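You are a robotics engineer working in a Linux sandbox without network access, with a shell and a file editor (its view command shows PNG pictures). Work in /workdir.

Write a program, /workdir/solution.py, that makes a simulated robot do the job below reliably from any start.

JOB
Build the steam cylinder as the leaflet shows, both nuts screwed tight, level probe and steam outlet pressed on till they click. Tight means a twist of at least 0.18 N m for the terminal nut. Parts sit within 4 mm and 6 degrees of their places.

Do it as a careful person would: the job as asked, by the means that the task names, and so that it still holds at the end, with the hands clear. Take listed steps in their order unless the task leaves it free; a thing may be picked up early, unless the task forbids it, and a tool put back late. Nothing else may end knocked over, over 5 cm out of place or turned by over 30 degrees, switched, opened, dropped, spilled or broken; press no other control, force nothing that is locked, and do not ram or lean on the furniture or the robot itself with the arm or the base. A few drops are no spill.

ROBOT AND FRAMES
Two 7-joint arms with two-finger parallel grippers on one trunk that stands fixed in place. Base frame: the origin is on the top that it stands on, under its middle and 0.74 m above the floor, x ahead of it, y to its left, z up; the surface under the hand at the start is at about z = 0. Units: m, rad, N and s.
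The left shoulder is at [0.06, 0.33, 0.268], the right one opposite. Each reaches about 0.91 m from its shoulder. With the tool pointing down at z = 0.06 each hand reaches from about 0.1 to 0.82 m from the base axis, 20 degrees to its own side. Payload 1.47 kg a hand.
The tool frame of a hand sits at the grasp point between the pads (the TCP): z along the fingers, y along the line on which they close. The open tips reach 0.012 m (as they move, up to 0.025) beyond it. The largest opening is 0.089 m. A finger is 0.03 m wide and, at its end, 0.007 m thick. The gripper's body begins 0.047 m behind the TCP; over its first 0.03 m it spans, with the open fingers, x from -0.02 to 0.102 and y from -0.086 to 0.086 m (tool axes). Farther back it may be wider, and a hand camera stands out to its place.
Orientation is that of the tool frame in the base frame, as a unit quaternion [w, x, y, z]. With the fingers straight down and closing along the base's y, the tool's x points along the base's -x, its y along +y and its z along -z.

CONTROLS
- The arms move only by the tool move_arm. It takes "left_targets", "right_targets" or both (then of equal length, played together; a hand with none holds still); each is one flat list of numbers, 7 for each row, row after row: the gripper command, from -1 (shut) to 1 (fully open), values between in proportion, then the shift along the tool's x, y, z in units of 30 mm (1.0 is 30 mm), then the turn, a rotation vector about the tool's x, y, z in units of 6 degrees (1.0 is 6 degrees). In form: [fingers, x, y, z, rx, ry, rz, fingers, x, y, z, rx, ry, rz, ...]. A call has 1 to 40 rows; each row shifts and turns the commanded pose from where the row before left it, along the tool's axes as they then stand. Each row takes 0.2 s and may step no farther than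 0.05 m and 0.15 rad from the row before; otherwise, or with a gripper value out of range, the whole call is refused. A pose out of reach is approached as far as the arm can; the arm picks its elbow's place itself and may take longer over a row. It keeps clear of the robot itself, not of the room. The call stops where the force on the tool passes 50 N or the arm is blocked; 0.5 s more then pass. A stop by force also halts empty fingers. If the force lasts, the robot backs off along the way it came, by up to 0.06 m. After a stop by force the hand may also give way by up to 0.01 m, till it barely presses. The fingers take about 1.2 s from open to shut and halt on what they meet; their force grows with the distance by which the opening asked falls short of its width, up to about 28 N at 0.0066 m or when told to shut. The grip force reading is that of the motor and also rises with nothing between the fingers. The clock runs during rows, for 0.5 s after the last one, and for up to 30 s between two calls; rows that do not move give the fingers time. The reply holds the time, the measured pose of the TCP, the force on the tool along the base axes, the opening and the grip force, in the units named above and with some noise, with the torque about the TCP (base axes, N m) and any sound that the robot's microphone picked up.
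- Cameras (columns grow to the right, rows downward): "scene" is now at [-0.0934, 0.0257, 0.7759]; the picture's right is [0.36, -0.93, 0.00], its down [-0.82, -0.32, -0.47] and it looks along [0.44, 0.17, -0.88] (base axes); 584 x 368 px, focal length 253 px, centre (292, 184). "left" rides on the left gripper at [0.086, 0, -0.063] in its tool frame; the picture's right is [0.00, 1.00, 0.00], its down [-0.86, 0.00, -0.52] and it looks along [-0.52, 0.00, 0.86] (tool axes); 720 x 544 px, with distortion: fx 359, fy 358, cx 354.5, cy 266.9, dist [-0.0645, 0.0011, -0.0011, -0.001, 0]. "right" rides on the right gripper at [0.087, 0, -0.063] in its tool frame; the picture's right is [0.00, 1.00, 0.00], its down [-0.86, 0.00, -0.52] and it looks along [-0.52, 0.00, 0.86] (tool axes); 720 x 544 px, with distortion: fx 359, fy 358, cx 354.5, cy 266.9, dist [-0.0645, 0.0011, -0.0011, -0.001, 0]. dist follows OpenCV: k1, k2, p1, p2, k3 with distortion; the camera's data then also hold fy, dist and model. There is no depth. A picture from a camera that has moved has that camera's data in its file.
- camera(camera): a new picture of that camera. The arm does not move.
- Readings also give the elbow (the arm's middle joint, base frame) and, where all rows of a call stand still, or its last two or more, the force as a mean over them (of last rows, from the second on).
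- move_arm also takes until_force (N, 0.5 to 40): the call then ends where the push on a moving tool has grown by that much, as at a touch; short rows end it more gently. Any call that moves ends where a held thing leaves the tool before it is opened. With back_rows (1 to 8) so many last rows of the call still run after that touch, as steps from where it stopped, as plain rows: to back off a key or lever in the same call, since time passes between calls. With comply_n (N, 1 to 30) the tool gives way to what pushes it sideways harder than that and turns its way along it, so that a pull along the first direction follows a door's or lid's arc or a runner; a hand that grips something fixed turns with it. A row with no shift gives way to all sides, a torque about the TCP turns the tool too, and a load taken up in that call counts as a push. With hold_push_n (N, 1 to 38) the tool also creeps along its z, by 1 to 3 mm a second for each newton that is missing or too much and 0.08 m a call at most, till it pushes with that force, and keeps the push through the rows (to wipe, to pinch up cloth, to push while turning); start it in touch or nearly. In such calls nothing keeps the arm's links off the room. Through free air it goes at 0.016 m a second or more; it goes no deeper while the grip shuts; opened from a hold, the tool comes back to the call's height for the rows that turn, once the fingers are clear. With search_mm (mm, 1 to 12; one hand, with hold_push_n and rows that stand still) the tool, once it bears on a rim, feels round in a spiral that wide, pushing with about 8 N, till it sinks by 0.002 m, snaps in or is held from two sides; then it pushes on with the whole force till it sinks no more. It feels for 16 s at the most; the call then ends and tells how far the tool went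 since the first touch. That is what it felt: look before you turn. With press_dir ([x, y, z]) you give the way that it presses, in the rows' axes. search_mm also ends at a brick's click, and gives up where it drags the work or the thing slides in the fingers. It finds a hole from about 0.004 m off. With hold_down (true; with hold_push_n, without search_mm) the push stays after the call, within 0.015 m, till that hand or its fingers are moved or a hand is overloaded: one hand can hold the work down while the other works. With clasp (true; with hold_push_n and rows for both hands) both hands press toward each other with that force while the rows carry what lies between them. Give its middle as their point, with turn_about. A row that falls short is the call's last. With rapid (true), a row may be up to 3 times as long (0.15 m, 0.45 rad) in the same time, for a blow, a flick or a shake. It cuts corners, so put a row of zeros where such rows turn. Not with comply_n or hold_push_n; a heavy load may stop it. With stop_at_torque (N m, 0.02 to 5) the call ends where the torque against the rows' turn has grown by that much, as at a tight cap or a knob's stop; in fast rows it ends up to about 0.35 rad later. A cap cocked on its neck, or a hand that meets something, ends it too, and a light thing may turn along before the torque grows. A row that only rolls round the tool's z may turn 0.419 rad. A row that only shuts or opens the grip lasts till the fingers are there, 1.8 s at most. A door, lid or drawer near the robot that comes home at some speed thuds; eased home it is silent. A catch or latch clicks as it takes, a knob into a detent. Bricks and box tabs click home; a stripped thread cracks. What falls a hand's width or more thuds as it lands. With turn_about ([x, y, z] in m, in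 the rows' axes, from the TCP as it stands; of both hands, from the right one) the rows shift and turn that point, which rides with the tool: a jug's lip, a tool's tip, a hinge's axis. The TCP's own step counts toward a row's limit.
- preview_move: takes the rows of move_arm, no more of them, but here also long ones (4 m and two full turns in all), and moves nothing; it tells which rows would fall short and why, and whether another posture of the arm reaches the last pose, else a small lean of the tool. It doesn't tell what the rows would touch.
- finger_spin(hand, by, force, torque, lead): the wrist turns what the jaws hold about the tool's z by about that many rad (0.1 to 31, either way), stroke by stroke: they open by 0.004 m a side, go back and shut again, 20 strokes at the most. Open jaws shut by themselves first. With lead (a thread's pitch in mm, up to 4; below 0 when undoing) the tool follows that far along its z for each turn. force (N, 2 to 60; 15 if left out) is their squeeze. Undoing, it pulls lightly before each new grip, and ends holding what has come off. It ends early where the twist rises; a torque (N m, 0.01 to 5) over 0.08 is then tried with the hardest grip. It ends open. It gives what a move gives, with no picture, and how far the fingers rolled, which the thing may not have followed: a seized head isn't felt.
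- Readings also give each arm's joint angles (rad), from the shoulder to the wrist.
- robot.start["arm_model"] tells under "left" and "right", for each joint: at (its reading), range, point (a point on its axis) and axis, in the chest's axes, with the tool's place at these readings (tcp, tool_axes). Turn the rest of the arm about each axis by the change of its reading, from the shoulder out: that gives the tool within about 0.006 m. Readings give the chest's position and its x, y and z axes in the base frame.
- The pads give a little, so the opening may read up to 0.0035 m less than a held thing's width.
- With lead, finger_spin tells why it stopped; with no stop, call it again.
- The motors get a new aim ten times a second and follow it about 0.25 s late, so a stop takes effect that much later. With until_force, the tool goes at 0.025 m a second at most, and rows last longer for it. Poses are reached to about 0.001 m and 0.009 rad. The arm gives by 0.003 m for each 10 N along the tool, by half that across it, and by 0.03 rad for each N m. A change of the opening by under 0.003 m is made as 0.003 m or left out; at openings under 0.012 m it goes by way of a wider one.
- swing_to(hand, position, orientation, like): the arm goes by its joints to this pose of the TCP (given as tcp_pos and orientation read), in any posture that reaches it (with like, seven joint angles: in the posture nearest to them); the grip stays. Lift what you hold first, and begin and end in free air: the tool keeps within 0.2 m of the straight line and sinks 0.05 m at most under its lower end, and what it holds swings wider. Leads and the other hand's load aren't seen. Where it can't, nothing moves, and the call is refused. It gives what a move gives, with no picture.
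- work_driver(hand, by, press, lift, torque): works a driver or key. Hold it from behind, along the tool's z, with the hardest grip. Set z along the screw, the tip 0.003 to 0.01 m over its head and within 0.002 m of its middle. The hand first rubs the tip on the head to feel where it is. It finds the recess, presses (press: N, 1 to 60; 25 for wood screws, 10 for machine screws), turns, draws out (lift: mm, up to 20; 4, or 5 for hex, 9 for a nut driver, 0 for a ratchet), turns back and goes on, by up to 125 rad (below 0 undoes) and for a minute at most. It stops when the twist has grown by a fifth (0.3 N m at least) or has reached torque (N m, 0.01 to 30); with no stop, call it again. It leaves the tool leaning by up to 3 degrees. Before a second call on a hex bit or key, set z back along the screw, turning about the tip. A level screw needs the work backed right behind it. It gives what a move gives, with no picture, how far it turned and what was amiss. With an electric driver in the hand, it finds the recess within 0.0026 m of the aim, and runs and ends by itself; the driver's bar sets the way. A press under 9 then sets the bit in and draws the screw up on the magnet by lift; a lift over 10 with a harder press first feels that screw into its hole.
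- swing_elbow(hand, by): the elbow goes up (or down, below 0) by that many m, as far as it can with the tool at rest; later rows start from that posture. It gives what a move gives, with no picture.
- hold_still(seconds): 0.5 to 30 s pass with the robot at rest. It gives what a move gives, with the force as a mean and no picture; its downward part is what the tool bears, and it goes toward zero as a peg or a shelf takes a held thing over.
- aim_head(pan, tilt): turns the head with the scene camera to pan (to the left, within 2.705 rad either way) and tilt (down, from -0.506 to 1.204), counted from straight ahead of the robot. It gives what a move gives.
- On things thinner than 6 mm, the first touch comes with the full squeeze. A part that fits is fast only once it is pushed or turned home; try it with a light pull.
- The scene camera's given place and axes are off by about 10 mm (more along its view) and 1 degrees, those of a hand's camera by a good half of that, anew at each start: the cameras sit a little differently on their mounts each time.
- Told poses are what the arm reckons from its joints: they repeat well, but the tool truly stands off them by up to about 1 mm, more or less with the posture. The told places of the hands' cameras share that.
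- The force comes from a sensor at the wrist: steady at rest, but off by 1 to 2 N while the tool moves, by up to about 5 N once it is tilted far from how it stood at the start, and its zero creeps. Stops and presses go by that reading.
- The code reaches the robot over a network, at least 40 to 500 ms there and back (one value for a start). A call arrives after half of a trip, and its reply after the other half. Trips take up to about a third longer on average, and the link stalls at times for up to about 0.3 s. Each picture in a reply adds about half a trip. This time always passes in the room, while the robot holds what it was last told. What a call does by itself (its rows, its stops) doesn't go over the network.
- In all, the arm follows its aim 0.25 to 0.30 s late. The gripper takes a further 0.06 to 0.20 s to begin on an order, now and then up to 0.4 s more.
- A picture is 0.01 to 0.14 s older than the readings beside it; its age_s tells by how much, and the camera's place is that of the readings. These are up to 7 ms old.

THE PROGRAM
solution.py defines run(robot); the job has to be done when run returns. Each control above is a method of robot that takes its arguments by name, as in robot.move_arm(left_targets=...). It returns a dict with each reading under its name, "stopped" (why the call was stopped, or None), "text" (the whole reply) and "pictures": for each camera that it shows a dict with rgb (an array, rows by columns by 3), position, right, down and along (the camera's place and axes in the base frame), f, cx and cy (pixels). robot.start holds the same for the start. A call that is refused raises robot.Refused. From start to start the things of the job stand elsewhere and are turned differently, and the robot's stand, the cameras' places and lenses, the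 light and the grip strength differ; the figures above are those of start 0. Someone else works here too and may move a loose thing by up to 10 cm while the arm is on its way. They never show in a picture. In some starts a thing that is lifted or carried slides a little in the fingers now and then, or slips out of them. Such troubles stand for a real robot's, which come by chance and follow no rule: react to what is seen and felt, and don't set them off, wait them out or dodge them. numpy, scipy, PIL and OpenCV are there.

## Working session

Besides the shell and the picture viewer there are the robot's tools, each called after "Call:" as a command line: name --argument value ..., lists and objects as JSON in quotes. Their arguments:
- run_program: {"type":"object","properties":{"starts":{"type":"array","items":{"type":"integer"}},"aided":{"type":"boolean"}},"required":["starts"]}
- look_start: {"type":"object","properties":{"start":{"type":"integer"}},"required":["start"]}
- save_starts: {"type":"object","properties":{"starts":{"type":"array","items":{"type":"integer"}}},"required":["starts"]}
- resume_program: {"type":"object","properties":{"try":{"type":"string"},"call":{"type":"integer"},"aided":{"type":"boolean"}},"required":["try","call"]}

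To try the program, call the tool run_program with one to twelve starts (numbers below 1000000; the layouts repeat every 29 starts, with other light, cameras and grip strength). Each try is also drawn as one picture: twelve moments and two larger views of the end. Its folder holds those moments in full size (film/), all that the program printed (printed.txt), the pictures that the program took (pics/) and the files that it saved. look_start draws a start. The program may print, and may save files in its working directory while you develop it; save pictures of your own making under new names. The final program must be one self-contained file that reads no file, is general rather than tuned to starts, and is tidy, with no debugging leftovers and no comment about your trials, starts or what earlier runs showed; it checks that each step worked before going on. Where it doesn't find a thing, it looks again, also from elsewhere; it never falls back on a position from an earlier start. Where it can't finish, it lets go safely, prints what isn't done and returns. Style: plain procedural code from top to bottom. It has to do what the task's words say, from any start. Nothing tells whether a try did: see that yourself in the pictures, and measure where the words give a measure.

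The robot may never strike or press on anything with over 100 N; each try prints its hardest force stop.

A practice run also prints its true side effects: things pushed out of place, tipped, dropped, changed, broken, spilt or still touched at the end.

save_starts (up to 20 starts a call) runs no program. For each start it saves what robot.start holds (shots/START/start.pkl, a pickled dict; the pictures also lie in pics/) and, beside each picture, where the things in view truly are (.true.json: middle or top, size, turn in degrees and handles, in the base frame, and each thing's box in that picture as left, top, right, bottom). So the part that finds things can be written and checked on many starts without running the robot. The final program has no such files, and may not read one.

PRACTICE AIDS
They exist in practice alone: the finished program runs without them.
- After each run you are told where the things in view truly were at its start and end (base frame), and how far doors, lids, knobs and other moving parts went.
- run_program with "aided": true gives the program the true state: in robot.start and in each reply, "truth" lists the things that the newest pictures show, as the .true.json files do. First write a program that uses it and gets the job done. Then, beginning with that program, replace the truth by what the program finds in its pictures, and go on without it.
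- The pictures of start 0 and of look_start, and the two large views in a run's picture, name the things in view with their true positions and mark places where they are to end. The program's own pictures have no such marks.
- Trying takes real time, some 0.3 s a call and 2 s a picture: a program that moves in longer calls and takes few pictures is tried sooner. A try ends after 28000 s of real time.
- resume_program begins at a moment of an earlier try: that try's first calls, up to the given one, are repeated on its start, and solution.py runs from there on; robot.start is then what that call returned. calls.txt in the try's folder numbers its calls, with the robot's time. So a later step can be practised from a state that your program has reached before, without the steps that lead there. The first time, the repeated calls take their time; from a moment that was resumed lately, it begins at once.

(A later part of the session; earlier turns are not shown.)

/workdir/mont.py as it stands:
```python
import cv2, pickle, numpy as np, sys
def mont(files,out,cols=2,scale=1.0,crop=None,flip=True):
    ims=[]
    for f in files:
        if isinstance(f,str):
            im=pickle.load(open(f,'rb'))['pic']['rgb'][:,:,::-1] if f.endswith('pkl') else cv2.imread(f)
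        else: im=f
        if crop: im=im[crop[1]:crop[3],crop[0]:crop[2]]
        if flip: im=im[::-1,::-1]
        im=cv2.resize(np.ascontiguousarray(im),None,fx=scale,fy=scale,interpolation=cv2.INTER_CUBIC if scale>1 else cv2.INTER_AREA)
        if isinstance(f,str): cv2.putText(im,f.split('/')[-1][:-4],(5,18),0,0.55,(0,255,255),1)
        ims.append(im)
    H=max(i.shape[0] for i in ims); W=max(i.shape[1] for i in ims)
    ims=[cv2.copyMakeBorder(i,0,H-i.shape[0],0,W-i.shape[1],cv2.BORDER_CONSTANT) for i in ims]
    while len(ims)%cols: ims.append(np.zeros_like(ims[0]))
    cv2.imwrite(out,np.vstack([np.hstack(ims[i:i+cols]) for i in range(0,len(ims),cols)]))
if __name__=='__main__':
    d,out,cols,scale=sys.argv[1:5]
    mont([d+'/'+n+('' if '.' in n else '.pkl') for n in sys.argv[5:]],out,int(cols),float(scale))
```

```bash
cd /workdir; cat src/g_plan.py src/h_move.py
```

```text
# ---------------------------------------------------------------- planning grasps

def site(z, width, depth, rank=0, y=0, turned=(0, 0, 0)):
    """A place for the pads, in mm: they close along its y and the tips pass it by up to depth. Rank 0 is best."""
    return {"frame": shift(0, y / 1000, z / 1000) @ turn(np.radians(turned)), "width": width / 1000,
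            "depth": depth / 1000, "rank": rank}


ENDWAYS = (90, 0, 0)
SITES = {
    "strainer": [site(99, 12.8, 10), site(70, 30.2, 12, 2)],
    "electrode": [site(145, 5.7, 20, turned=(0, 0, 90)), site(145, 5.7, 20, 2)],
    "bar": [site(5, 26, 3.5, turned=(0, 0, 90))] + [site(8, 26, 5, 1, y, (0, 0, 90)) for y in (-47, 47)],
    "gasket": [site(2.5, 8.4, 2, 0, y) for y in (71.4, -71.4)],
    "lid": [site(16, 24, 8, turned=(0, 0, angle)) for angle in range(0, 360, 15)],
    "washer": [site(2.4, 24, 4.5)],
    "nut": [site(9, 25.6, 5), site(6, 25.6, 5, 1), site(12.5, 25.6, 5, 1), site(7, 14, 7, 3, turned=ENDWAYS)],
    "probe": [site(46, 16, 8), site(18, 4.8, 6, 3), site(28, 55.8, 6, 4, turned=ENDWAYS)],
    "outlet": [site(36, 22.8, 9), site(10, 33.6, 9, 1), site(23, 45.8, 9, 3, turned=ENDWAYS)],
}
TURNS = np.array([about_z(angle) for angle in range(0, 360, 15)])
LEANS = (0, -15, -30, 15, 25, 33, -45, -68)
MOST_SLOPE = 0.28  # of the line on which the fingers close

# The tilts in which a part is laid down to be gripped anew, the one nearest to its seat first; and where.
STAGES = {"strainer": (0, 90), "electrode": (94,), "nut": (0, 90, 180), "probe": (90,), "outlet": (101, 0, 180)}
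SPOTS = [(0.09, -0.36), (0.04, -0.36), (0.12, -0.33), (-0.125, -0.27), (-0.125, -0.2), (0.05, 0.14), (0.05, 0.22),
         (-0.125, -0.12), (0.12, -0.11), (0.05, 0.29), (-0.06, 0.28)]

# Round the board: table, leaflet, wall, what stands beyond its two ends, and the room under the shell's rim.
SURROUNDINGS = [box(-600, 600, -900, 900, -50, 0), box(385, 500, -900, 900, 0, 900), box(185, 400, -40, 900, 0, 60),
                box(215, 400, -40, 900, 0, 130), box(250, 400, -40, 900, 0, 270),
                box(-170, 170, -900, -440, 0, 78), box(-170, 170, -900, -475, 0, 150), box(-200, 200, 440, 900, 0, 60),
                tube(81, 12, 133, hole=74)]
TRUNK = [tube(55, 0, 800), tube(65, 0, 340, x=60, y=330), tube(65, 0, 340, x=60, y=-330)]
ROOMY, TIGHT, GROUND_GAP = 0.004, 0.001, 0.0012
TRAVEL_LEVEL, OVER_STUDS = 0.26, 0.205
OUT_OF_REACH = []  # hand and pose of the grasps that the robot could not take


def shape(solids, pose=np.eye(4)):
    """Solids prepared for clearance checks."""
    return {"solids": solids, "points": apply(pose, surface(solids, 0.005)), "back": inverse(pose),
            "centres": np.array([solid["centre"] for solid in solids]), "sizes": np.array([solid["size"] for solid in solids])}


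@lru_cache(maxsize=None)
def hand_shape(opening, closing_to=None):
    return shape(fingers(opening, closing_to) + HAND_BODY)


@lru_cache(maxsize=None)
def part_shape(kind):
    return shape(SOLIDS[kind])


def room_without(part):
    """The obstacles while this part is handled."""
    return [shape(*body) for body in bodies(part) + [(SURROUNDINGS, SCENE["board"]), (TRUNK, np.eye(4))]]


def keeps_off(points, body, margin):
    """Whether all the points stay margin away from the body."""
    local = apply(body["back"], points)
    near = (body["centres"] + body["sizes"] + margin > local.min(axis=0)) & (body["centres"] - body["sizes"] - margin < local.max(axis=0))
    return all(distance_to(body["solids"][k], local).min() >= margin for k in np.flatnonzero(near.all(axis=1)))


def is_clear(body, pose, room, margin):
    """Whether the body stays margin away from what is beside it and GROUND_GAP above what is under it."""
    pose = shift(z=max(margin - GROUND_GAP, 0)) @ pose
    points, back = apply(pose, body["points"]), inverse(pose)
    return (all(keeps_off(points, other, margin) for other in room)
            and all(keeps_off(apply(back, other["points"]), body, margin) for other in room))


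def lean_of(tool):
    return np.degrees(np.arctan2(-tool[..., 2, 0], -tool[..., 2, 2]))


def outward_heading(hand, point):
    return heading(point[:2] - ROBOT["arms"][hand]["point"][0][:2])


def strain(hand, tool):
    """How awkward a pose is: the arm folded or stretched, the wrist rolled far, the hand leaning."""
    distance = np.linalg.norm(tool[:2, 3] - ROBOT["arms"][hand]["point"][0][:2])
    roll = wrapped(heading(tool[:3, 1]) + 90 - outward_heading(hand, tool[:3, 3]))
    return 4 * abs(distance - 0.4) + abs(roll) / 360 + abs(lean_of(tool)) / 12 + 8 * abs(tool[2, 1])


def raised(tool, points, level):
    """The tool's pose, lifted until none of the points that ride with it is below level."""
    return shift(z=max(0, level - apply(tool, points)[:, 2].min())) @ tool


def in_reach(hand, tool, points, room):
    """Whether the arm can come down to this pose with its forearm clear of the room."""
    model, joints = ROBOT["arms"][hand], posture(hand, tool)
    if joints is None or posture(hand, raised(tool, points, OVER_STUDS)) is None:
        return False
    if any(hand == refused[0] and is_near(tool, refused[1], 0.05, 12) for refused in OUT_OF_REACH):
        return False
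    if np.linalg.norm(tool[:2, 3] - ROBOT["arms"][other_hand(hand)]["point"][0][:2]) < 0.19:
        return False
    links = arm_chain(model, joints)
    forearm = np.linspace(apply(links[5], model["point"][5]), apply(links[3], model["point"][3]), 10)[:8]
    return all(keeps_off(forearm, other, 0.052) for other in room)


def turned_copies(kind, pose):
    """The poses in which the part looks just the same."""
    if kind not in SYMMETRY:
        pose = shift(*pose[:3, 3]) @ about_z(heading(pose[:3, 2])) @ about_y(tilt(pose))
    return pose @ TURNS[::SYMMETRY.get(kind, 15) // 15]


def fingerprint(pose):
    return (pose.round(4) + 0).tobytes()


def pad_points(place, lean, headroom):
    """Where on the pad the site may lie so that the pad's lower corner stays off the ground: across and depth."""
    sine, cosine = np.sin(np.radians(lean)), np.cos(np.radians(lean))
    options = [(across, min(place["depth"], (headroom - GROUND_GAP - 0.0003 - 0.015 * abs(sine) + across * sine) / cosine))
               for across in np.array([0, 4, -4, 8, -8, 11, -11]) / 1000]
    options = [(across, depth) for across, depth in options if depth >= (min(place["depth"], 0.005) if lean else 0)]
    options = options[:1] + [option for option in options[1:] if abs(option[0]) == 0.008]
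    return options + [(across, depth / 2) for across, depth in options if not lean]


def grasps(kind, pose):
    """All ways to take the part, best first. Each has the tool's pose and the grip: the part in the tool's frame."""
    found, tried = [], set()
    levels = levels_near(middle(kind, pose))[:2]
    for place, copy in product(SITES[kind], turned_copies(kind, pose)):
        frame = copy @ place["frame"]
        pitch = np.degrees(np.arctan2(-frame[2, 0], frame[2, 2]))
        facing = frame @ about_y(-pitch)
        if abs(frame[2, 1]) > MOST_SLOPE or fingerprint(facing) in tried:
            continue
        tried.add(fingerprint(facing))
        height = frame[2, 3] - abs(frame[2, 1]) * (place["width"] / 2 + 0.012)
        for lean in LEANS:
            for across, depth in {pad for level in levels for pad in pad_points(place, lean, height - level)}:
                pad = shift(across, 0, finger_reach(place["width"]) - depth)
                hold = pad @ about_y(lean - 180)
                tool, grip = facing @ inverse(hold), hold @ about_y(pitch) @ inverse(place["frame"])
                cost = place["rank"] + 150 * (place["depth"] - depth) + 150 * abs(across)
                found += [{"kind": kind, "hand": hand, "tool": tool, "grip": grip, "width": place["width"], "pad": pad,
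                           "cost": cost + strain(hand, tool)} for hand in HANDS]
    return sorted(found, key=lambda grasp: grasp["cost"])


def load_points(grasp):
    """Points of the hand and of the part that it holds, in the tool's frame."""
    return np.vstack([hand_shape(grasp["width"])["points"], apply(grasp["grip"], part_shape(grasp["kind"])["points"])])


def opening_for(grasp, margin):
    return grasp["width"] + 3 * margin + 0.002


def can_take(grasp, room, margin):
    return (is_clear(hand_shape(opening_for(grasp, margin), grasp["width"]), grasp["tool"], room, margin)
            and is_clear(hand_shape(grasp["width"] + 0.002), inverse(grasp["grip"]), [part_shape(grasp["kind"])], 0.0002)
            and in_reach(grasp["hand"], grasp["tool"], load_points(grasp), room))


def is_flimsy(grasp):
    """Whether only a corner of the pads holds a nut; that is good for turning it over on the spot, but not for carrying it."""
    return grasp["kind"] == "nut" and lean_of(grasp["tool"]) < -50


def goal_at(kind, pose, lowest_lean, highest_lean):
    return {"pose": pose, "copies": turned_copies(kind, pose), "leans": (lowest_lean, highest_lean)}


def placements(grasp, goal, room):
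    """Poses of the tool that bring the part to the goal and leave the hand room to open, best first."""
    opened = hand_shape(grasp["width"] + 0.007, grasp["width"])
    tools = goal["copies"] @ inverse(grasp["grip"])
    tools = tools[(abs(tools[:, 2, 1]) < MOST_SLOPE) & (lean_of(tools) > goal["leans"][0]) & (lean_of(tools) < goal["leans"][1])]
    if is_flimsy(grasp):
        tools = [tool for tool in tools if is_near(tool, grasp["tool"], 0.06, 95)]
    for margin, low in product((ROOMY, 0.0005), sorted(tools, key=lambda tool: strain(grasp["hand"], tool))):
        tool = raised(low, opened["points"], BOARD_TOP + GROUND_GAP + 0.0003)
        if (tool[2, 3] - low[2, 3] < 0.009 and is_clear(opened, tool, room, margin)
                and in_reach(grasp["hand"], tool, load_points(grasp), room)):
            yield tool


def transfers(kind, pose, goals, room, margins):
    """Each grasp that can bring the part from this pose to one of the goals, with that goal."""
    reached = {}
    for margin, grasp in product(margins, grasps(kind, pose)):
        key = (grasp["hand"], fingerprint(grasp["grip"]), is_flimsy(grasp) and fingerprint(grasp["tool"]))
        if key not in reached:
            reached[key] = next((goal for goal in goals if next(placements(grasp, goal, room), None) is not None), None)
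        if reached[key] and (margin >= ROOMY or lean_of(grasp["tool"]) > -40) and can_take(grasp, room, margin):
            yield dict(grasp, opening=opening_for(grasp, margin)), reached[key]


def free_spots(kind, part_tilt, room):
    """Goals on the board where the part can be laid down in this tilt."""
    headings = (0, 90) if kind == "bar" else (0,) if part_tilt % 180 == 0 else (45, 75, 100)
    for spot, angle in product(SPOTS, headings):
        pose = resting(kind, apply(SCENE["board"], [*spot, 0]), BOARD_TOP, part_tilt, angle)
        if is_clear(part_shape(kind), shift(z=0.002) @ pose, room, 0.012):
            yield goal_at(kind, pose, -46, 46)


def plans(part, seat):
    """Grasps with their goals: the seat if that can be done at once, else a spot from which to go on."""
    kind, room = part["kind"], room_without(part)
    yield from transfers(kind, part["pose"], [seat], room, (ROOMY, TIGHT))
    known = [seat]
    for part_tilt in STAGES.get(kind, (0,)):
        onward = list(known)
        spots = (spot for spot in free_spots(kind, part_tilt, room) if np.linalg.norm((spot["pose"] - part["pose"])[:3, 3]) > 0.01
                 and any(transfers(kind, spot["pose"], onward, room, (0.006,))))
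        while some := list(islice(spots, 3)):
            yield from transfers(kind, part["pose"], some, room, (ROOMY, TIGHT))
            known += some


# ---------------------------------------------------------------- getting about

PARKING = {"left": hand_pose((0.3, 0.55, 0.33), 180), "right": hand_pose((0.3, -0.52, 0.33), 180)}
HELD = {}  # the grasp by which a hand holds a part


def riding(hand):
    """Points of the hand and of what it holds, in the tool's frame."""
    return load_points(HELD[hand]) if hand in HELD else hand_shape(0.018)["points"]


def has_hold(hand, grasp):
    return abs(reading(hand, "gripper_width") - grasp["width"]) < 0.0035


def check_hold(hand):
    if hand in HELD and not has_hold(hand, HELD[hand]):
        raise Trouble("the %s has slipped" % HELD[hand]["kind"])


def creep(hand, goal, force=8, step=0.005):
    """Moves slowly and stops at a touch. True if the way was free."""
    stopped = move(hand, goal, step, until_force=force)["stopped"]
    check_hold(hand)
    return not stopped


def glide(hand, goal, force=8):
    """Moves slowly along a way that should be free."""
    if not creep(hand, goal, force):
        raise Trouble("the %s hand met something on its way" % hand)


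def whole_room():
    """The obstacles for brisk moves. They include the room over the cylinder, where a part may just have been set."""
    return room_without(None) + [shape([tube(62, 133, 1000 * OVER_STUDS)], SCENE["shell"])]


def is_free(hand, pose, room, margin):
    """Whether the hand, with its load or at any opening, stays margin away from the room and twice that above it."""
    pose = shift(z=-2 * margin) @ pose
    if hand not in HELD:
        return is_clear(hand_shape(FULL_OPENING, 0), pose, room, margin)
    return (is_clear(hand_shape(HELD[hand]["width"]), pose, room, margin)
            and is_clear(part_shape(HELD[hand]["kind"]), pose @ HELD[hand]["grip"], room, margin))


def hover_over(hand, tool):
    """The lowest pose straight above this one from which the way up is free."""
    room, hover = whole_room(), raised(tool, riding(hand), TRAVEL_LEVEL)
    for height in np.arange(0, hover[2, 3] - tool[2, 3], 0.015)[::-1]:
        if not is_free(hand, shift(z=height) @ tool, room, 0.012):
            break
        hover = shift(z=height) @ tool
    return hover


def tops(hand, tool):
    """Poses at travelling height: straight above this one, then drawn in towards the shoulder."""
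    inward = unit(ROBOT["arms"][hand]["point"][0][:2] - tool[:2, 3])
    return [shift(*(distance * inward)) @ raised(tool, riding(hand), TRAVEL_LEVEL) for distance in (0, 0.06, 0.12)]


def is_at(hand, goal):
    return is_near(AIM[hand], goal, 0.0005, 0.1)


def go_straight(hand, goal):
    """Moves briskly to goal if the straight way is free and in reach. True if the hand is there."""
    if not is_at(hand, goal):
        room = whole_room()
        if not (all(is_free(hand, pose, room, 0.006) for pose in poses_between(AIM[hand], goal, 0.02)[1:-1]) and reachable(hand, goal)):
            return False
        move(hand, goal)
        check_hold(hand)
    return True


def keeps_posture(hand, goal):
    """Whether all joints turn smoothly on the straight way to goal."""
    joints = [reading(hand, "joint angles")] + [posture(hand, pose) for pose in poses_between(AIM[hand], goal, 0.03)]
    return all(angles is not None for angles in joints) and abs(np.diff(joints, axis=0)).max() < 0.5


def travel(hand, goal):
    """Swings to goal, in two legs if it is too far for one. True if the hand is there."""
    back = (AIM[hand] - goal)[:3, 3]
    halfway = raised(shift(*(back / 2)) @ goal, riding(hand), TRAVEL_LEVEL)
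    arrived = swing(hand, goal) or (np.linalg.norm(back) > 0.4 and swing(hand, halfway) and swing(hand, goal))
    check_hold(hand)
    return arrived


def rise(hand):
    """Rises slowly while things are near."""
    hover = hover_over(hand, AIM[hand])
    if not is_at(hand, hover):
        glide(hand, hover, 15)


def lift_clear(hand):
    """Rises until the hand and its load are above everything on the board."""
    rise(hand)
    if not any(go_straight(hand, top) for top in tops(hand, AIM[hand])):
        raise Trouble("the %s hand cannot rise" % hand)


def park(hand):
    if not is_at(hand, PARKING[hand]):
        lift_clear(hand)
        if not travel(hand, PARKING[hand]):
            raise Trouble("the %s hand cannot get out of the way" % hand)


def approach(hand, goal, opening):
    """Brings the hand to goal from above, with this opening. False if the arm cannot get there."""
    park(other_hand(hand))
    rise(hand)
    hover = hover_over(hand, goal)
    if not (np.linalg.norm((AIM[hand] - goal)[:2, 3]) < 0.09 and keeps_posture(hand, hover) and go_straight(hand, hover)):
        lift_clear(hand)
        if not any(travel(hand, top) and go_straight(hand, hover) for top in tops(hand, goal)):
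            return False
    if opening != OPENING[hand]:
        jaws(hand, opening)
    if not is_at(hand, goal):
        if not reachable(hand, goal):
            return False
        glide(hand, goal)
    return True


# ---------------------------------------------------------------- looking round

CAMERA = (0.086, 0, -0.063)  # in the tool's frame
OVERVIEW_LINES = {"left": (0.26, 0.12), "right": (-0.22, -0.04)}
OVERVIEWS = ((0.36, 0, -20), (0.28, 180, -10), (0.4, 90, -10))  # x, yaw and lean of the hand, one for each round
SEARCH_ORDER = ("electrode", "strainer", "lid", "gasket", "bar", "outlet", "probe", "washer", "nut")
SURE, PLAUSIBLE = 0.3, 0.2  # scores


def views_from(hand, tools):
    return [look(hand) for tool in tools if approach(hand, tool, FULL_OPENING)]


def overview(hand, x, yaw, lean):
    return views_from(hand, [hand_pose((x, y, 0.31), yaw, lean) for y in OVERVIEW_LINES[hand]])


def views_round_shell(hand):
    place = SCENE["shell"][:2, 3]
    return views_from(hand, [hand_pose((*place, 0.28), outward_heading(hand, place) + roll) for roll in (45, 135, 225, 315)])


def get_bearings():
    """Finds the shell and the board, and measures how both cameras sit. Gives the views of the board."""
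    BUILT[:] = [dict(solid) for solid in SOLIDS["shell"]]
    for viewpoint in OVERVIEWS:
        views = []
        for hand in HANDS:
            far_views = overview(hand, *viewpoint)
            MOUNT[hand] = np.eye(4)
            if not views:
                _, SCENE["shell"] = find_shell(far_views)
            round_views = views_round_shell(hand)
            if len(round_views) < 3 or calibrate(hand, round_views, far_views) < SURE:
                break
            views += far_views
        else:
            return views
    raise Trouble("the cylinder shell was not found")


def close_views(point, without=None):
    """Two views of the point from near by and from different sides, as far as the arms allow."""
    room, views = room_without(without), []
    options = [(hand, hand_pose(point, yaw, lean) @ shift(z=-distance), distance)
               for hand, yaw, lean, distance in product(HANDS, range(0, 360, 45), (0, -20), (0.12, 0.2, 0.28))]
    for hand, tool, _ in sorted(options, key=lambda option: strain(*option[:2]) + 15 * option[2]):
        if views and (hand != views[0]["hand"] or tool[:3, 1] @ views[0]["tool"][:3, 1] > 0.2):
            continue
        hidden = any(hidden_by(solid, apply(inverse(pose), [point + 0.006 * UP]), apply(inverse(pose) @ tool, CAMERA))[0]
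                     for solids, pose in bodies(without) for solid in solids)
        opened = hand_shape(FULL_OPENING)
        if not hidden and is_clear(opened, shift(z=-0.02) @ tool, room, 0.012) and in_reach(hand, tool, opened["points"], room):
            views += views_from(hand, [tool])
            if len(views) == 2:
                break
    return views


def inspect(part):
    """Looks closely at a part and notes how it lies. False if it is not there."""
    point = middle(part["kind"], part["pose"])
    score, pose = identify(close_views(point, part), part["kind"], point, 0.014, part)
    if score > PLAUSIBLE:
        gap = support_gap(part["kind"], pose)
        part["pose"] = shift(z=-gap * (abs(gap) < 0.003)) @ pose
    return score > PLAUSIBLE


def take_stock(kinds, views=None):
    """Finds where these parts lie, looking again from elsewhere for any that is missing."""
    LOOSE.clear()
    for viewpoint in OVERVIEWS:
        views = views or [view for hand in HANDS for view in overview(hand, *viewpoint)]
        for kind in SEARCH_ORDER:
            missing = kinds.count(kind) - sum(part["kind"] == kind for part in LOOSE)
            for score, pose in leads(views, kind, missing) if missing else ():
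                part = {"kind": kind, "pose": pose}
                if missing and is_new(part) and ((score > SURE and kind != kinds[0]) or inspect(part)) and is_new(part):
                    LOOSE.append(part)
                    missing -= 1
        if len(LOOSE) == len(kinds):
            break
        views = None


def is_new(part):
    """Whether no known part already lies there."""
    return all(np.linalg.norm(middle(part["kind"], part["pose"]) - middle(other["kind"], other["pose"])) > 0.014 for other in LOOSE)


def review_cylinder(views, others):
    """Measures anew where the cylinder stands."""
    _, SCENE["shell"] = refine(views, BUILT, SCENE["shell"], (1, 1, 0.5, 0.01, 0.01, 0.5), others, SCENE["shell"])


def review_pins(views, others):
    """Measures anew how the pins in the cylinder lean."""
    for pin in BUILT:
        if pin["name"] in PINS and not pin.get("held"):
            rest = [solid for solid in BUILT if solid is not pin]
            score, pose = follow(views, [pin], SCENE["shell"], 0.006, (1, 1, 0.01, 0.01, 0.01, 0.01), others + [(rest, SCENE["shell"])])
            if score > PLAUSIBLE:
                pin["centre"] = apply(inverse(SCENE["shell"]) @ pose, pin["centre"])
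```

```bash
cd /workdir; cat src/i_handle.py src/j_build.py; cat devk.py; cat loader.py; cat ed.py
```

```text
# ---------------------------------------------------------------- handling a part

def come_down_on(part, grasp):
    """Brings the open fingers round the part, after a last look. False if the arm cannot get there."""
    hand, kind = grasp["hand"], part["kind"]
    if not approach(hand, shift(z=0.045) @ grasp["tool"], grasp["opening"]) or not reachable(hand, grasp["tool"]):
        OUT_OF_REACH.append((hand, grasp["tool"]))
        return False
    score, pose = follow([look(hand)], SOLIDS[kind], part["pose"], 0.005, (1.5, 1.5, 0.01, 0.01, 0.01, 0.01), bodies(part))
    if score < 0.6 * PLAUSIBLE:
        raise Trouble("the %s is no longer where it was" % kind)
    grasp["tool"] = pose @ inverse(part["pose"]) @ grasp["tool"]
    creep(hand, shift(z=-0.0007) @ grasp["tool"], 4, 0.004)
    if AIM[hand][2, 3] > grasp["tool"][2, 3] + 0.003:
        raise Trouble("the fingers met something on their way to the %s" % kind)
    return True


def pick(part, grasp):
    """Takes the part. False if the arm cannot get there."""
    hand = grasp["hand"]
    if not come_down_on(part, grasp):
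        return False
    jaws(hand, 0)
    if not has_hold(hand, grasp):
        jaws(hand, grasp["opening"])
        raise Trouble("the fingers missed the %s" % part["kind"])
    across, _, along = apply(inverse(tool_pose(hand)), grasp["tool"][:3, 3])
    HELD[hand] = dict(grasp, planned=grasp["grip"], grip=shift(across, 0, along) @ grasp["grip"])
    LOOSE[:] = [other for other in LOOSE if other is not part]
    return True


def measure_grip(view, grasp):
    """How the part sits in the fingers; it may have slid down. An electrode, seen edge on, does not show how far."""
    solids, others = SOLIDS[grasp["kind"]], bodies()
    pad = view["tool"] @ grasp["pad"]
    level_pad = pad @ about_y(lean_of(pad))
    slides, spread = ((0,), 0.01) if grasp["kind"] == "electrode" else (np.arange(0, 0.016, 0.003), 1)
    fits = []
    for slide in slides:
        pose = shift(z=-slide) @ view["tool"] @ grasp["planned"]
        _, pose = scan([view], solids, pose, 0.0015, others, level_pad[:3, 1:3].T * [[1], [spread]])
        score, pose = refine([view], solids, pose, (0.002, 0.4, spread, 0.3, 0.002, 1.5), others, level_pad)
        fits.append((score - 4 * slide, pose))
    score, pose = best(fits)
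    return inverse(view["tool"]) @ pose if score > PLAUSIBLE else grasp["planned"]


def present(hand, goal, height):
    """Brings the held part this high above the goal. Gives the view from there and the tool's pose at the goal."""
    grasp = HELD[hand]
    for tool in islice(placements(dict(grasp, grip=grasp["planned"]), goal, room_without(None)), 8):
        if approach(hand, shift(z=height) @ tool, 0) and reachable(hand, tool):
            view = look(hand)
            grasp["grip"] = measure_grip(view, grasp)
            return view, tool @ grasp["planned"] @ inverse(grasp["grip"])
    raise Trouble("the %s cannot be brought to its place in this grip" % grasp["kind"])


def release(hand):
    jaws(hand, HELD.pop(hand)["width"] + 0.007)
    rise(hand)


def lay_down(hand, spot):
    """Lays the held part on the board. Gives it as a loose part."""
    _, tool = present(hand, spot, 0.03)
    glide(hand, shift(z=0.015) @ tool)
    creep(hand, shift(z=-0.002) @ tool, 3, 0.002)
    part = {"kind": HELD[hand]["kind"], "pose": spot["pose"]}
    LOOSE.insert(0, part)
    release(hand)
    return part


def let_go():
    """Puts back whatever is still between the fingers, and lifts the hands clear."""
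    for hand, grasp in list(HELD.items()):
        with suppress(Trouble):
            grasp["width"] = jaws(hand, 0)
            if grasp["width"] > 0.002 and approach(hand, shift(z=0.06) @ grasp["tool"], 0):
                creep(hand, shift(z=-0.002) @ grasp["tool"], 4, 0.003)
        release(hand)
    for hand in HANDS:
        lift_clear(hand)


# ---------------------------------------------------------------- the steps of the leaflet

def place_of(step):
    """The part's pose in the cylinder's frame."""
    return shift(*np.array(step[1:4]) / 1000) @ about_z(step[4])


def seat_of(step):
    """The goal at which the part is let go."""
    lean = 36 if step[0] in ("electrode", "probe", "outlet") else 8
    return goal_at(step[0], SCENE["shell"] @ shift(z=LET_GO.get(step[0], 0)) @ place_of(step), -lean, lean)


def gates(step):
    """Where the part's bottom has to be when it meets each of its guides, in the base frame."""
    reach = 0.06 if step[0] in ("bar", "lid") else 0.01
    for name in GUIDES[step[0]]:
        guides = [solid for solid in BUILT if solid["name"] == name
                  and np.linalg.norm((solid["centre"] - place_of(step)[:3, 3])[:2]) < reach]
        yield apply(SCENE["shell"], [*np.mean([solid["centre"][:2] for solid in guides], axis=0), top_of(guides[0])])


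def feel_for_hole(hand):
    down = AIM[hand][:3, :3].T @ -UP
    move(hand, AIM[hand], hold_push_n=8, search_mm=4, press_dir=down.tolist())


def sink(hand, gate, level):
    """Lowers the tool from a gate's level to this one, feeling for the way in where the part catches. True if it gets in."""
    inside = max(gate - 0.0075, level + 0.003)
    for second_go in (False, True):
        if second_go:
            feel_for_hole(hand)
        creep(hand, shift(z=min(0, level - 0.002 - AIM[hand][2, 3])) @ AIM[hand], 7, 0.003)
        if tool_pose(hand)[2, 3] < (inside if second_go else min(inside, level + 0.005)):
            return True
    return False


def thread_in(hand, gate_tools, seated_tool):
    """Lowers the held part past each of its guides in turn. True if it reaches its seat."""
    creep(hand, shift(z=0.005) @ gate_tools[0], 4)
    settle(hand, gate_tools[0], HELD[hand]["grip"][:3, 3])
    for above, below in zip(gate_tools, gate_tools[1:]):
        if not (sink(hand, above[2, 3], below[2, 3] + 0.006) and creep(hand, shift(*(below - above)[:2, 3]) @ AIM[hand], 10)):
            return False
    return sink(hand, gate_tools[-1][2, 3], seated_tool[2, 3])


def insert(hand, step):
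    """Lowers the held part into its seat and lets it go."""
    for _ in range(3):
        seat, before = seat_of(step), SCENE["shell"]
        view, tool = present(hand, seat, next(gates(step))[2] - seat["pose"][2, 3] + HOVER.get(step[0], 0.022))
        grip = HELD[hand]["grip"]
        review_cylinder([view], [(SOLIDS[step[0]], view["tool"] @ grip)])
        tool = SCENE["shell"] @ inverse(before) @ tool
        if thread_in(hand, [shift(*(gate - (tool @ grip)[:3, 3])) @ tool for gate in gates(step)], tool):
            release(hand)
            return
        glide(hand, shift(z=view["tool"][2, 3] - AIM[hand][2, 3]) @ AIM[hand], 15)
    raise Trouble("the %s does not go into its place" % step[0])


def find_seated(step):
    """Looks for the step's part in its place, home or not. Gives its pose, or None."""
    kind, home = step[0], SCENE["shell"] @ place_of(step)
    views, others = close_views(np.r_[home[:2, 3], 0.19]), bodies()
    if not views:
        return None
    fits = [follow(views, SOLIDS[kind], shift(z=height) @ home, 0.005, (1.5, 1.5, 1.5, 2, 2, 2), others)
            for height in np.arange(0, LET_GO.get(kind, 0) + 0.002, 0.003)]
    score, pose = best(by_colour(views, kind, fit, others) for fit in fits)
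    others = [(SOLIDS[kind], pose)] if score > PLAUSIBLE else []
    review_cylinder(views, others)
    review_pins(views, others)
    return pose if score > PLAUSIBLE else None


def is_home(step, pose):
    return pose is not None and pose[2, 3] < place_of(step)[2, 3] + 0.0035


def note_built(step, pose):
    """Adds the part to the cylinder. Its pins stand where they were measured, until the lid holds them."""
    for pin in BUILT:
        if step[0] == "lid" and pin["name"] in PINS:
            pin.update(centre=np.r_[np.round(pin["centre"][:2] / 0.05) * 0.05, pin["centre"][2]], held=True)
    for solid in SOLIDS[step[0]]:
        built = dict(placed(solid, place_of(step)), edges=solid["round"])
        if solid["name"] in PINS:
            built["centre"][:2] = apply(inverse(SCENE["shell"]) @ pose, solid["centre"])[:2]
        BUILT.append(built)


def tighten(pose):
    """Runs the nut down its stud until it takes the torque."""
    nut, room = {"kind": "nut", "pose": shift(*pose[:3, 3])}, room_without(None)
    grip_point = pose[:3, 3] + (finger_reach(NUT_WIDTH) + 0.001) * UP
    options = [(hand, hand_pose(grip_point, outward_heading(hand, pose[:3, 3]) + roll - 180)) for hand in HANDS for roll in (75, 105)]
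    for hand, tool in sorted(options, key=lambda option: strain(*option)):
        grasp = {"hand": hand, "tool": tool, "opening": NUT_WIDTH + 0.014}
        if in_reach(hand, tool, riding(hand), room) and come_down_on(nut, grasp):
            break
    else:
        raise Trouble("no hand can turn the nut")
    start, turned = AIM[hand], 0
    for _ in range(5):
        reply = call("finger_spin", hand=hand, by=15, force=15, torque=TIGHT_TORQUE, lead=1000 * PITCH)
        AIM[hand], OPENING[hand] = tool_pose(hand), reading(hand, "gripper_width")
        turned += reply["fingers rolled"]
        if reply["stopped"]:
            break
        move(hand, shift(z=-min(turned * PITCH / (2 * np.pi), LET_GO["nut"])) @ start)
    jaws(hand, grasp["opening"])
    lift_clear(hand)
    if "torque" not in (reply["stopped"] or ""):
        raise Trouble("the nut did not get tight")


def press_home(kind, pose):
    """Presses on the part's top with the shut fingers until it clicks."""
    room, top = room_without(None), apply(pose, UP * max(map(top_of, SOLIDS[kind])))
    options = [(hand, hand_pose(top + finger_reach(0) * UP, yaw)) for hand in HANDS for yaw in range(0, 360, 45)]
    for hand, tool in sorted(options, key=lambda option: strain(*option)):
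        if in_reach(hand, tool, riding(hand), room) and approach(hand, shift(z=0.03) @ tool, 0):
            break
    else:
        raise Trouble("no hand can press the %s" % kind)
    glide(hand, shift(z=0.008) @ tool)
    settle(hand, tool)
    free, force = np.array(reading(hand, "wrist_force")), np.zeros(3)
    creep(hand, shift(z=-0.04) @ AIM[hand], 4, 0.002)
    for _ in range(40):
        stopped = move(hand, shift(*(0.00015 * force[:2]), -0.0025) @ AIM[hand], stop_at_torque=5)["stopped"]
        force = reading(hand, "wrist_force") - free
        if CLICKS or stopped or force[2] > 46:
            break
    move(hand, shift(z=0.02) @ tool_pose(hand), 0.005)
    lift_clear(hand)
    if not CLICKS:
        raise Trouble("the %s did not click" % kind)


def bring_to_seat(step):
    """Takes a part of the step's kind to its seat, laying it down on the way where it needs another grip."""
    kind = step[0]
    part = min((part for part in LOOSE if part["kind"] == kind), key=lambda part: tilt(part["pose"]), default=None)
    for _ in range(6):
        if part is None or not inspect(part):
            raise Trouble("the %s was not found" % kind)
        seat = seat_of(step)
        grasp, goal = next((plan for plan in islice(plans(part, seat), 15) if pick(part, plan[0])), (None, None))
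        if goal is seat:
            insert(grasp["hand"], step)
            return
        if goal is None:
            break
        part = lay_down(grasp["hand"], goal)
    raise Trouble("no way was found to grip the %s" % kind)


def do_step(index, after_trouble):
    """Does one step of the leaflet. After trouble, it first finds out how things now stand."""
    step, kind, pose = STEPS[index], STEPS[index][0], None
    if after_trouble:
        let_go()
        pose = find_seated(step)
        take_stock([later[0] for later in STEPS[index + (pose is not None):]])
    if pose is None:
        CLICKS.clear()
        bring_to_seat(step)
        pose = find_seated(step)
    if pose is not None and kind == "nut":
        tighten(pose)
        pose = find_seated(step)
    if pose is not None and kind in ("probe", "outlet") and not (CLICKS and is_home(step, pose)):
        CLICKS.clear()
        press_home(kind, pose)
        pose = find_seated(step)
    if not is_home(step, pose):
        raise Trouble("the %s does not sit in its place" % kind)
    note_built(step, pose)


def run(robot):
    connect(robot)
    done, setbacks = 0, 0
    try:
        take_stock([step[0] for step in STEPS], get_bearings())
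        while done < len(STEPS):
            try:
                do_step(done, setbacks > 0)
                done, setbacks = done + 1, 0
            except Trouble as trouble:
                setbacks += 1
                if setbacks > 4:
                    raise
                print("Trying again:", trouble)
    except Trouble as trouble:
        print("Stopped:", trouble)
        with suppress(Trouble):
            let_go()
    for hand in HANDS:
        with suppress(Trouble):
            park(hand)
    print("Not done: " + ", ".join(step[0] for step in STEPS[done:]) if STEPS[done:] else "The steam cylinder is built.")
# dev logging wrapped round the solution's functions
import pickle, builtins, time, traceback
def log(*a): builtins.print(*a,file=open('log.txt','a'))
def r1(v,k=1000): return np.round(np.array(v)*k,1).tolist()
def now(): return '%6.1f %4.0f #%d'%(ROBOT['now']['time_s'],time.process_time(),NCALL[0])
PRESS=[]; NCALL=[0]; TRUTH={}; NPIC=[0]
HH={'strainer':108,'electrode':160,'bar':10,'gasket':5,'lid':24,'washer':5,'nut':14,'probe':56,'outlet':46}
def compare(kind,pose):
    c=apply(pose,[0,0,HH[kind]/2000]); ts=[t for t in TRUTH.get('last',[]) if kind in t['name']]
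    o='%s %s t%.1f h%.0f'%(kind,r1(c),tilt(pose),heading(pose[:3,2] if 20<tilt(pose)<160 else pose[:3,0]))
    if not ts: return o
    t=min(ts,key=lambda t:np.linalg.norm(c-t['centre']))
    return o+' ERR %s true t%d y%d'%(r1(c-t['centre']),t['tilt'],t['yaw'])
def wrap(name,after=None,before=None):
    f=globals()[name]
    def g(*a,**k):
        if before: before(*a,**k)
        r=f(*a,**k)
        if after: after(r,*a,**k)
        return r
    globals()[name]=g
def a_call(r,control,**k):
    NCALL[0]+=1
    if r.get('truth') and r.get('pictures'): TRUTH['last']=r['truth']
    h=k.get('hand') or k.get('camera') or ('left' if 'left_targets' in k else 'right')
    t=[l for l in r['text'].split('\n') if l.strip() and not l.startswith(('left_','right_','chest','head','time_s','left joints','right joints'))]
    t=' | '.join(t).replace('the force on the tool changed by as much as was asked; the commanded pose now lies on the row\'s line, as far along as the tool got','TOUCH')
    if control=='camera': builtins.print(now(),'camera',h,file=open('calls.log','a')); return
    line=(now(),control[:5],h[0],{a:b for a,b in k.items() if a in('until_force','hold_push_n','search_mm')} or '','p',r1(r[h+'_tcp_pos']),'y%.0f l%.0f'%(heading(tool_pose(h)[:3,1])-90,lean_of(tool_pose(h))),'q',np.round(np.degrees(r[h+'_joint angles'])).astype(int).tolist(),'F',r[h+'_wrist_force'],'w',r[h+'_gripper_width'],t[:300])
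    builtins.print(*line,file=open('calls.log','a'))
    if 'stop_at_torque' in k: PRESS[:]=PRESS[-1:]+[r[h+'_wrist_force']]; t+=' before %s'%PRESS[0]; line+=(PRESS[0],)
    if 'left the tool' in t and PICKT[1]: log(now(),'  DROP',PICKT[1]['kind'],'%.1f s after pick at'%(r['time_s']-PICKT[0]),r1(PICKT[1]['tool'][:3,3]),'now',r1(r[h+'_tcp_pos']),control,'thud' in t); return
    if 'hold_push_n' in k or 'heard' in t or control=='finger_spin' or (r['stopped'] and 'TOUCH' not in t): log('   ',*line)
wrap('call',a_call)
def a_look(v,hand):
    v['n']=NPIC[0]=NPIC[0]+1
    if SAVE: pickle.dump(dict(pic=v['lens'],hand=hand,tool=v['tool'],w=v['opening'],truth=TRUTH.get('last'),state=(MOUNT,WHITE,SCENE,BUILT,LOOSE,HELD)),open('v%03d.pkl'%v['n'],'wb'))
wrap('look',a_look)
def vs(views): return 'v'+','.join(str(v['n']) for v in views)
wrap('calibrate',lambda r,h,a,b:log(now(),'cal',h,'%.2f'%r,r1(SCENE['shell'][:3,3]),'%.1f'%heading(SCENE['shell'][:3,0]),r1(MOUNT[h][:3,3])))
wrap('take_stock',lambda r,k,v=None:log(now(),'stock',len(LOOSE),'of',len(k),' '.join('%s%s t%.0f'%(p['kind'][0],np.round(middle(p['kind'],p['pose'])[:2]*1000).astype(int).tolist(),tilt(p['pose'])) for p in LOOSE)))
LEAD=[0]
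wrap('leads',lambda r,v,k,c:(LEAD.__setitem__(0,0),(len(r)<c or r[c-1][0]<SURE) and log(now(),'  leads',k,['%.2f %s'%(s,r1(middle(k,p))) for s,p in r])),lambda *a:LEAD.__setitem__(0,1))
wrap('identify',lambda r,v,k,*a:LEAD[0] or log(now(),'  identify',vs(v),'%.2f'%r[0],compare(k,r[1]) if r[1] is not None else None))
def kind_of(solids): return next((k for k in HH if SOLIDS[k] is solids),None)
INSEAT=[0]
wrap('find_seated',lambda r,s:(INSEAT.__setitem__(0,0),log(now(),'  seated',SEAT[-1][0] if SEAT else None,'%.2f'%max([0]+[x[1] for x in SEAT]),None if r is None else 'dz %.1f '%((r-place_of(s))[2,3]*1000)+compare(s[0],r))),lambda s:(INSEAT.__setitem__(0,1),SEAT.clear()))
SEAT=[]
wrap('by_colour',lambda r,v,*a:INSEAT[0] and SEAT.append((vs(v),r[0])))
wrap('follow',lambda r,v,s,p,*a:kind_of(s) and not INSEAT[0] and log(now(),'  follow',vs(v),'%.2f'%r[0],'d',r1(middle(kind_of(s),r[1])-middle(kind_of(s),p)),compare(kind_of(s),r[1])))
wrap('come_down_on',lambda r,p,g:r or log(now(),'  UNREACHABLE'),lambda p,g:log(now(),'  grasp',g['hand'],'y%.0f l%.0f'%(heading(g['tool'][:3,1])-90,lean_of(g['tool'])),r1(g['tool'][:3,3]),'w',g.get('width'),'open %.4f'%g['opening'],'pad',r1(g['pad'][:3,3]) if 'pad' in g else ''))
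BEST=[]
wrap('refine',lambda r,*a:BEST.append(round(r[0],2)))
def a_grip(r,v,g):
    d=inverse(g['pad'])@r@inverse(g['planned'])@g['pad']
    log(now(),'  grip',vs([v]),max(BEST),'d',r1(d[:3,3]),r1(turn_vector(d),57.3),'w',v['opening'],compare(g['kind'],v['tool']@r),'PRIOR',compare(g['kind'],v['tool']@g['grip']).split('ERR')[-1].split('true')[0])
wrap('measure_grip',a_grip,lambda *a:BEST.clear())
wrap('review_cylinder',lambda r,v,o:log(now(),'  review',vs(v),r1(SCENE['shell'][:3,3]),'%.1f'%heading(SCENE['shell'][:3,0]),' '.join(s['name'][0]+str(r1(s['centre'][:2])) for s in BUILT if s['name'] in PINS and not s.get('held')),[t['centre'] for t in TRUTH.get('last',[]) if 'shell' in t['name']]))
wrap('sink',lambda r,h,g,l:log(now(),'  sink',r,'dz %.1f'%((tool_pose(h)[2,3]-l)*1000),'F',reading(h,'wrist_force')))
wrap('lay_down',None,lambda h,s:log(now(),'  lay down at',r1(s['pose'][:3,3]),'t%.0f'%tilt(s['pose'])))
def b_step(i,again):
    step=STEPS[i]
    pickle.dump((MOUNT,WHITE,SCENE,BUILT,LOOSE,AIM,OPENING),open('state%02d.pkl'%STEPS.index(step),'wb')); log(now(),'STEP',STEPS.index(step),step[0])
wrap('do_step',None,b_step)
def reachable(hand, goal):
    t=ROBOT["robot"].preview_move(**rows_to(hand, goal, 0.04))["text"]
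    if "every row is in reach" not in t: log(now(),'  PREVIEW',hand,r1(goal[:3,3]),'y%.0f l%.0f'%(heading(goal[:3,1])-90,lean_of(goal)),t[:300].replace('\n',' '))
    return "every row is in reach" in t
wrap('swing',lambda r,h,g:r or log(now(),'  NOSWING',h,r1(g[:3,3]),'y%.0f l%.0f'%(heading(g[:3,1])-90,lean_of(g))))
PICKT=[0,None]
wrap('pick',lambda r,p,g:PICKT.__setitem__(slice(0,2),[ROBOT['now']['time_s'],g]))
def print(*a): log(now(),'PRINT',*a); builtins.print(*a)
run0=run
def run(robot):
    try: run0(robot)
    except Exception: log(traceback.format_exc()); builtins.print('CRASH')
import glob
SAVE=True
for f in sorted(glob.glob('/workdir/src/*.py'))+['/workdir/devk.py']: exec(compile(open(f).read(),f,'exec'))
def sub(p,*pairs):
    p='/workdir/src/'+p if not p.startswith('/') else p
    s=open(p).read()
    for a,b in pairs:
        assert s.count(a)==1,(p,a,s.count(a))
        s=s.replace(a,b)
    open(p,'w').write(s)
def redef(p,name,new):
    """replaces a top level function"""
    import re
    p='/workdir/src/'+p; s=open(p).read()
    i=s.index('def %s('%name); m=re.search(r'\n\n\n(?=\S)',s[i:]); j=i+m.start() if m else len(s)
    s=s[:i]+new.strip('\n')+s[j:] if new.strip() else s[:i].rstrip('\n')+s[j:]
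    open(p,'w').write(s.rstrip('\n')+'\n')
```

```bash
cd /workdir; ls runs | tail -30; cat off.py; sed -n '/STEP 5/,/STEP 7/p' runs/023_start92/log.txt | cut -c1-260
```

```text
019_start0
019_start2
020_start0
020_start2
020_start6
020_start9
021_start0
021_start2
021_start6
021_start9
022_start59
022_start62
022_start65
022_start68
022_start69
022_start74
023_start103
023_start106
023_start112
023_start114
023_start88
023_start90
023_start91
023_start92
023_start94
023_start97
023_start98
023_start99
024_start88
025_start0
# offline harness
import pickle,glob,time,sys,os
for f in sorted(glob.glob('/workdir/src/*.py')): exec(compile(open(f).read(),f,'exec'))
np.set_printoptions(suppress=True,precision=2,linewidth=170)
def V(d,n):
    p=pickle.load(open('%s/%s.pkl'%(d,n),'rb')); v=make_view(p.get('hand','right'),p['pic'],p['tool'],p['w']); v['truth']=p['truth']; v['name']=n; return v
def T(d,name): return [t for t in pickle.load(open(d+'/all.pkl','rb')) if name in t['name']]
def mm(p): return (p[:3,3]*1000).round(1)
def overlay(v,bodies,others=[],scale=3,pad=15,crop=True,size=None):
    P=[project(v,apply(inverse(camera_pose(v))@pose,outline(v,s,pose,others)[0])) for s,pose in bodies]; P=np.vstack(P)
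    im=v['lens']['rgb'][:,:,::-1]; x0=y0=0
    if crop and len(P):
        x0,y0=np.maximum(P.min(0)-pad,0).astype(int); x1,y1=(P.max(0)+pad).astype(int); im=im[y0:y1,x0:x1]
    if size: scale=size/max(im.shape[:2])
    im=cv2.resize(im,None,fx=scale,fy=scale,interpolation=cv2.INTER_CUBIC)
    im=(255*(im/255.)**.75).astype(np.uint8)
    for u in P-[x0,y0]: cv2.circle(im,tuple(int(round(((k+.5)*scale-.5)*16)) for k in u),16,(255,0,255),-1,cv2.LINE_AA,4)
    return im
from mont import mont
DS=sorted(glob.glob('/workdir/runs/017_*'))
def fitdims(build,par,free,data,reaches=(3,2,2),sig=1.5):
    """data: list of [views,pose,spreads,others,(mount)]; per-item pose is refitted together with the dimensions"""
    par=dict(par); par0=dict(par)
    def pts(p,sp,eye):
        out=[edges_of(s,sp,eye) for s in build(p) if s['edges']]; return np.vstack([o[0] for o in out]),np.vstack([o[1] for o in out])
    for reach in reaches:
        A=np.eye(len(free))/sig**2*4; b=np.array([(par0[k]-par[k]) for k in free])/sig**2*4; scs=[]
        for it in data:
            views,pose,spreads,others,mount=it; MOUNT.update(mount); solids=build(par)
            sc,pose=refine(views,solids,pose,spreads,others); it[1]=pose; scs.append(sc)
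            sp6=np.r_[np.array(spreads[:3])/1000,np.radians(spreads[3:])]; fr=shift(*apply(pose,solids[0]['centre']))
            J=[];g=[];w=[]
            for v in views:
                cam=camera_pose(v); eye=apply(inverse(pose),cam[:3,3]); sp=4*np.linalg.norm(eye-solids[0]['centre'])/359
                P,D=pts(par,sp,eye); ok=in_sight(v,apply(pose,P),[(solids,pose)]+others); tc=inverse(cam)@pose
                u=project(v,apply(tc,P)); al=unit(project(v,apply(tc,P+1e-4*D))-u); n=np.c_[-al[:,1],al[:,0]]
                cols=[]
                for k in free:
                    for e in (1e-4,-1e-4):
                        Q=pts({**par,k:par[k]+e},sp,eye)[0]
                        if Q.shape==P.shape: break
                    cols.append(((project(v,apply(tc,Q))-u)*n).sum(1)/e)
                for way in np.eye(6): cols.append(((project(v,apply(inverse(cam)@fr@nudge(.01*way*sp6)@inverse(fr)@pose,P))-u)*n).sum(1)/.01)
                gap,tr=nearest_edges(v,u[ok],n[ok],reach); J.append(np.array(cols).T[ok]); g.append(gap); w.append(tr/(1+(gap/(.5*reach))**2))
            J=np.vstack(J);g=np.concatenate(g);w=np.concatenate(w); H=(J.T*w)@J; r=(J.T*w)@g; k=len(free)
            Hi=np.linalg.inv(H[k:,k:]+np.eye(6)); A+=H[:k,:k]-H[:k,k:]@Hi@H[k:,:k]; b+=r[:k]-H[:k,k:]@Hi@r[k:]
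        d=np.linalg.solve(A,b)
        for k,x in zip(free,d): par[k]+=x
    print('score %.2f'%np.mean(scs),{k:(round(float(par[k]),2),round(float(s),2)) for k,s in zip(free,np.sqrt(np.diag(np.linalg.inv(A))))})
    return par
def CAL(d): 
    c=pickle.load(open('cal.pkl','rb')); return {h:c[d,h] for h in HANDS}
HH={'strainer':108,'electrode':160,'bar':10,'gasket':5,'lid':24,'washer':5,'nut':14,'probe':56,'outlet':46}
def compare(kind,pose,truth):
    c=apply(pose,[0,0,HH[kind]/2000]); ts=[t for t in truth if kind in t['name']]
    if not ts: return '%s: no truth'%kind,0
    t=min(ts,key=lambda t:np.linalg.norm(c-t['centre'])); e=(c-t['centre'])*1000
    if t['tilt']>20 and t['tilt']<160: dy=wrapped(heading(pose[:3,2])-t['yaw']-90,180)
    elif kind in('lid','bar','electrode'): dy=wrapped(heading(pose[:3,0])-t['yaw']-(0 if kind=='electrode' else 90),360 if kind=='lid' else 180)
    else: dy=0
    bad=np.linalg.norm(e)>2.5 or abs(tilt(pose)-t['tilt'])>5 or abs(dy)>4
    return '%s e%s tilt %.0f/%d dyaw %.1f'%(kind,e.round(1).tolist(),tilt(pose),t['tilt'],dy),bad
ALLK=['lid','gasket','bar','strainer','electrode','electrode','outlet','probe','washer','washer','nut','nut']
def STATE(d):
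    m,w,sc,lo=pickle.load(open('/workdir/st%s.pkl'%d[-2:],'rb')); MOUNT.update(m); WHITE.update(w); SCENE.update(sc); BUILT[:]=SOLIDS['shell']; LOOSE[:]=lo
def W(d,n,state=True):
    """view n of a dev run, with the program's state at that time"""
    if not d.startswith('/') and not d.startswith('runs'): d=glob.glob('/workdir/runs/%s_start%s'%tuple(d.split('.')))[0]
    p=pickle.load(open('%s/v%03d.pkl'%(d,n),'rb')); v=make_view(p['hand'],p['pic'],p['tool'],p['w']); v['truth']=p['truth']; v['n']=n
    if state:
        m,w,sc,b,lo,he=p['state']; MOUNT.update(m); WHITE.update(w); SCENE.update(sc); BUILT[:]=b; LOOSE[:]=lo; HELD.clear(); HELD.update(he)
    return v
def label(im,t): cv2.putText(im,str(t),(3,14),0,.5,(0,255,255),1); return im
 474.8   33 #256 STEP 5 lid
 487.7   34 #263   identify v51,52 0.58 lid [440.0, 319.3, 25.1] t0.1 h-0 ERR [0.0, -0.7, 1.1] true t0 y-90
 487.7   34 #263   grasp left y-180 l0 [440.0, 319.3, 45.0] w 0.024 open 0.0380 pad [0.0, 0.0, 16.9]
 498.4   35 #268   follow v53 0.33 d [-0.6, 0.3, 0.0] lid [439.4, 319.6, 24.1] t0.1 h-0 ERR [-0.6, -0.4, 0.1] true t0 y-90
 512.6   35 #276   grip v54 0.24 d [0.0, 0.7, -0.3] [0.0, -0.0, -0.1] w 0.026 lid [354.3, 128.5, 218.4] t0.3 h-0 ERR [-0.7, -0.5, 0.4] true t0 y-90 PRIOR  [-0.3, 0.2, 0.5] 
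 512.6   35 #276   review v54 [355.3, 129.1, 0.0] -0.0 p[0.4, -0.1] c[0.5, 50.7] s[0.6, 50.6] c[0.3, -47.6] s[-0.0, -47.3] [[0.355, 0.13, 0.081]]
 518.2   35 #278   sink True dz -2.4 F [0.1, 0.2, -0.5]
 521.1   35 #280   sink True dz 2.6 F [-0.3, 1.1, 0.6]
 532.1   36 #288   review v55,56 [354.9, 129.2, 0.7] 0.3 p[0.4, -0.1] c[0.5, 50.7] s[0.6, 50.6] c[0.3, -47.6] s[-0.0, -47.3] [[0.355, 0.13, 0.081]]
 532.1   36 #288   seated v55,56 0.55 dz 3.5 lid [355.7, 129.2, 157.5] t1.8 h-0 ERR [-0.3, -0.8, 0.5] true t2 y-90
 532.1   36 #288 STEP 6 washer
 550.0   36 #297   identify v57,58 0.57 washer [319.7, -91.5, 24.2] t0.0 h0 ERR [-0.3, -1.5, 0.2] true t0 y-90
 550.0   37 #297   grasp right y-131 l0 [319.7, -91.5, 43.8] w 0.024 open 0.0380 pad [0.0, 0.0, 20.4]
 560.0   37 #302   follow v59 0.59 d [-0.2, -0.1, -0.0] washer [319.5, -91.6, 23.5] t0.0 h0 ERR [-0.5, -1.6, -0.5] true t0 y-90
 576.4   37 #310   grip v60 0.35 d [-0.0, 0.9, -1.9] [0.0, 0.0, 0.1] w 0.024 washer [355.4, 178.7, 209.8] t0.3 h-127 ERR [0.4, -1.3, 0.8] true t0 y-86 PRIOR  [-0.7, -1.2, -0.9] 
 576.4   37 #310   review v60 [355.2, 128.4, 0.6] -0.4  [[0.355, 0.13, 0.081]]
 581.5   37 #312   sink True dz 1.2 F [-0.6, 0.1, 4.0]
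 596.1   38 #320   review v61,62 [355.4, 129.1, 0.5] -0.0  [[0.355, 0.13, 0.081]]
 596.1   38 #320   seated v61,62 0.56 dz 0.3 washer [355.8, 179.7, 164.8] t1.5 h-0 ERR [-0.2, -1.3, -0.2] true t0 y-87
 596.1   38 #320 STEP 7 washer
```

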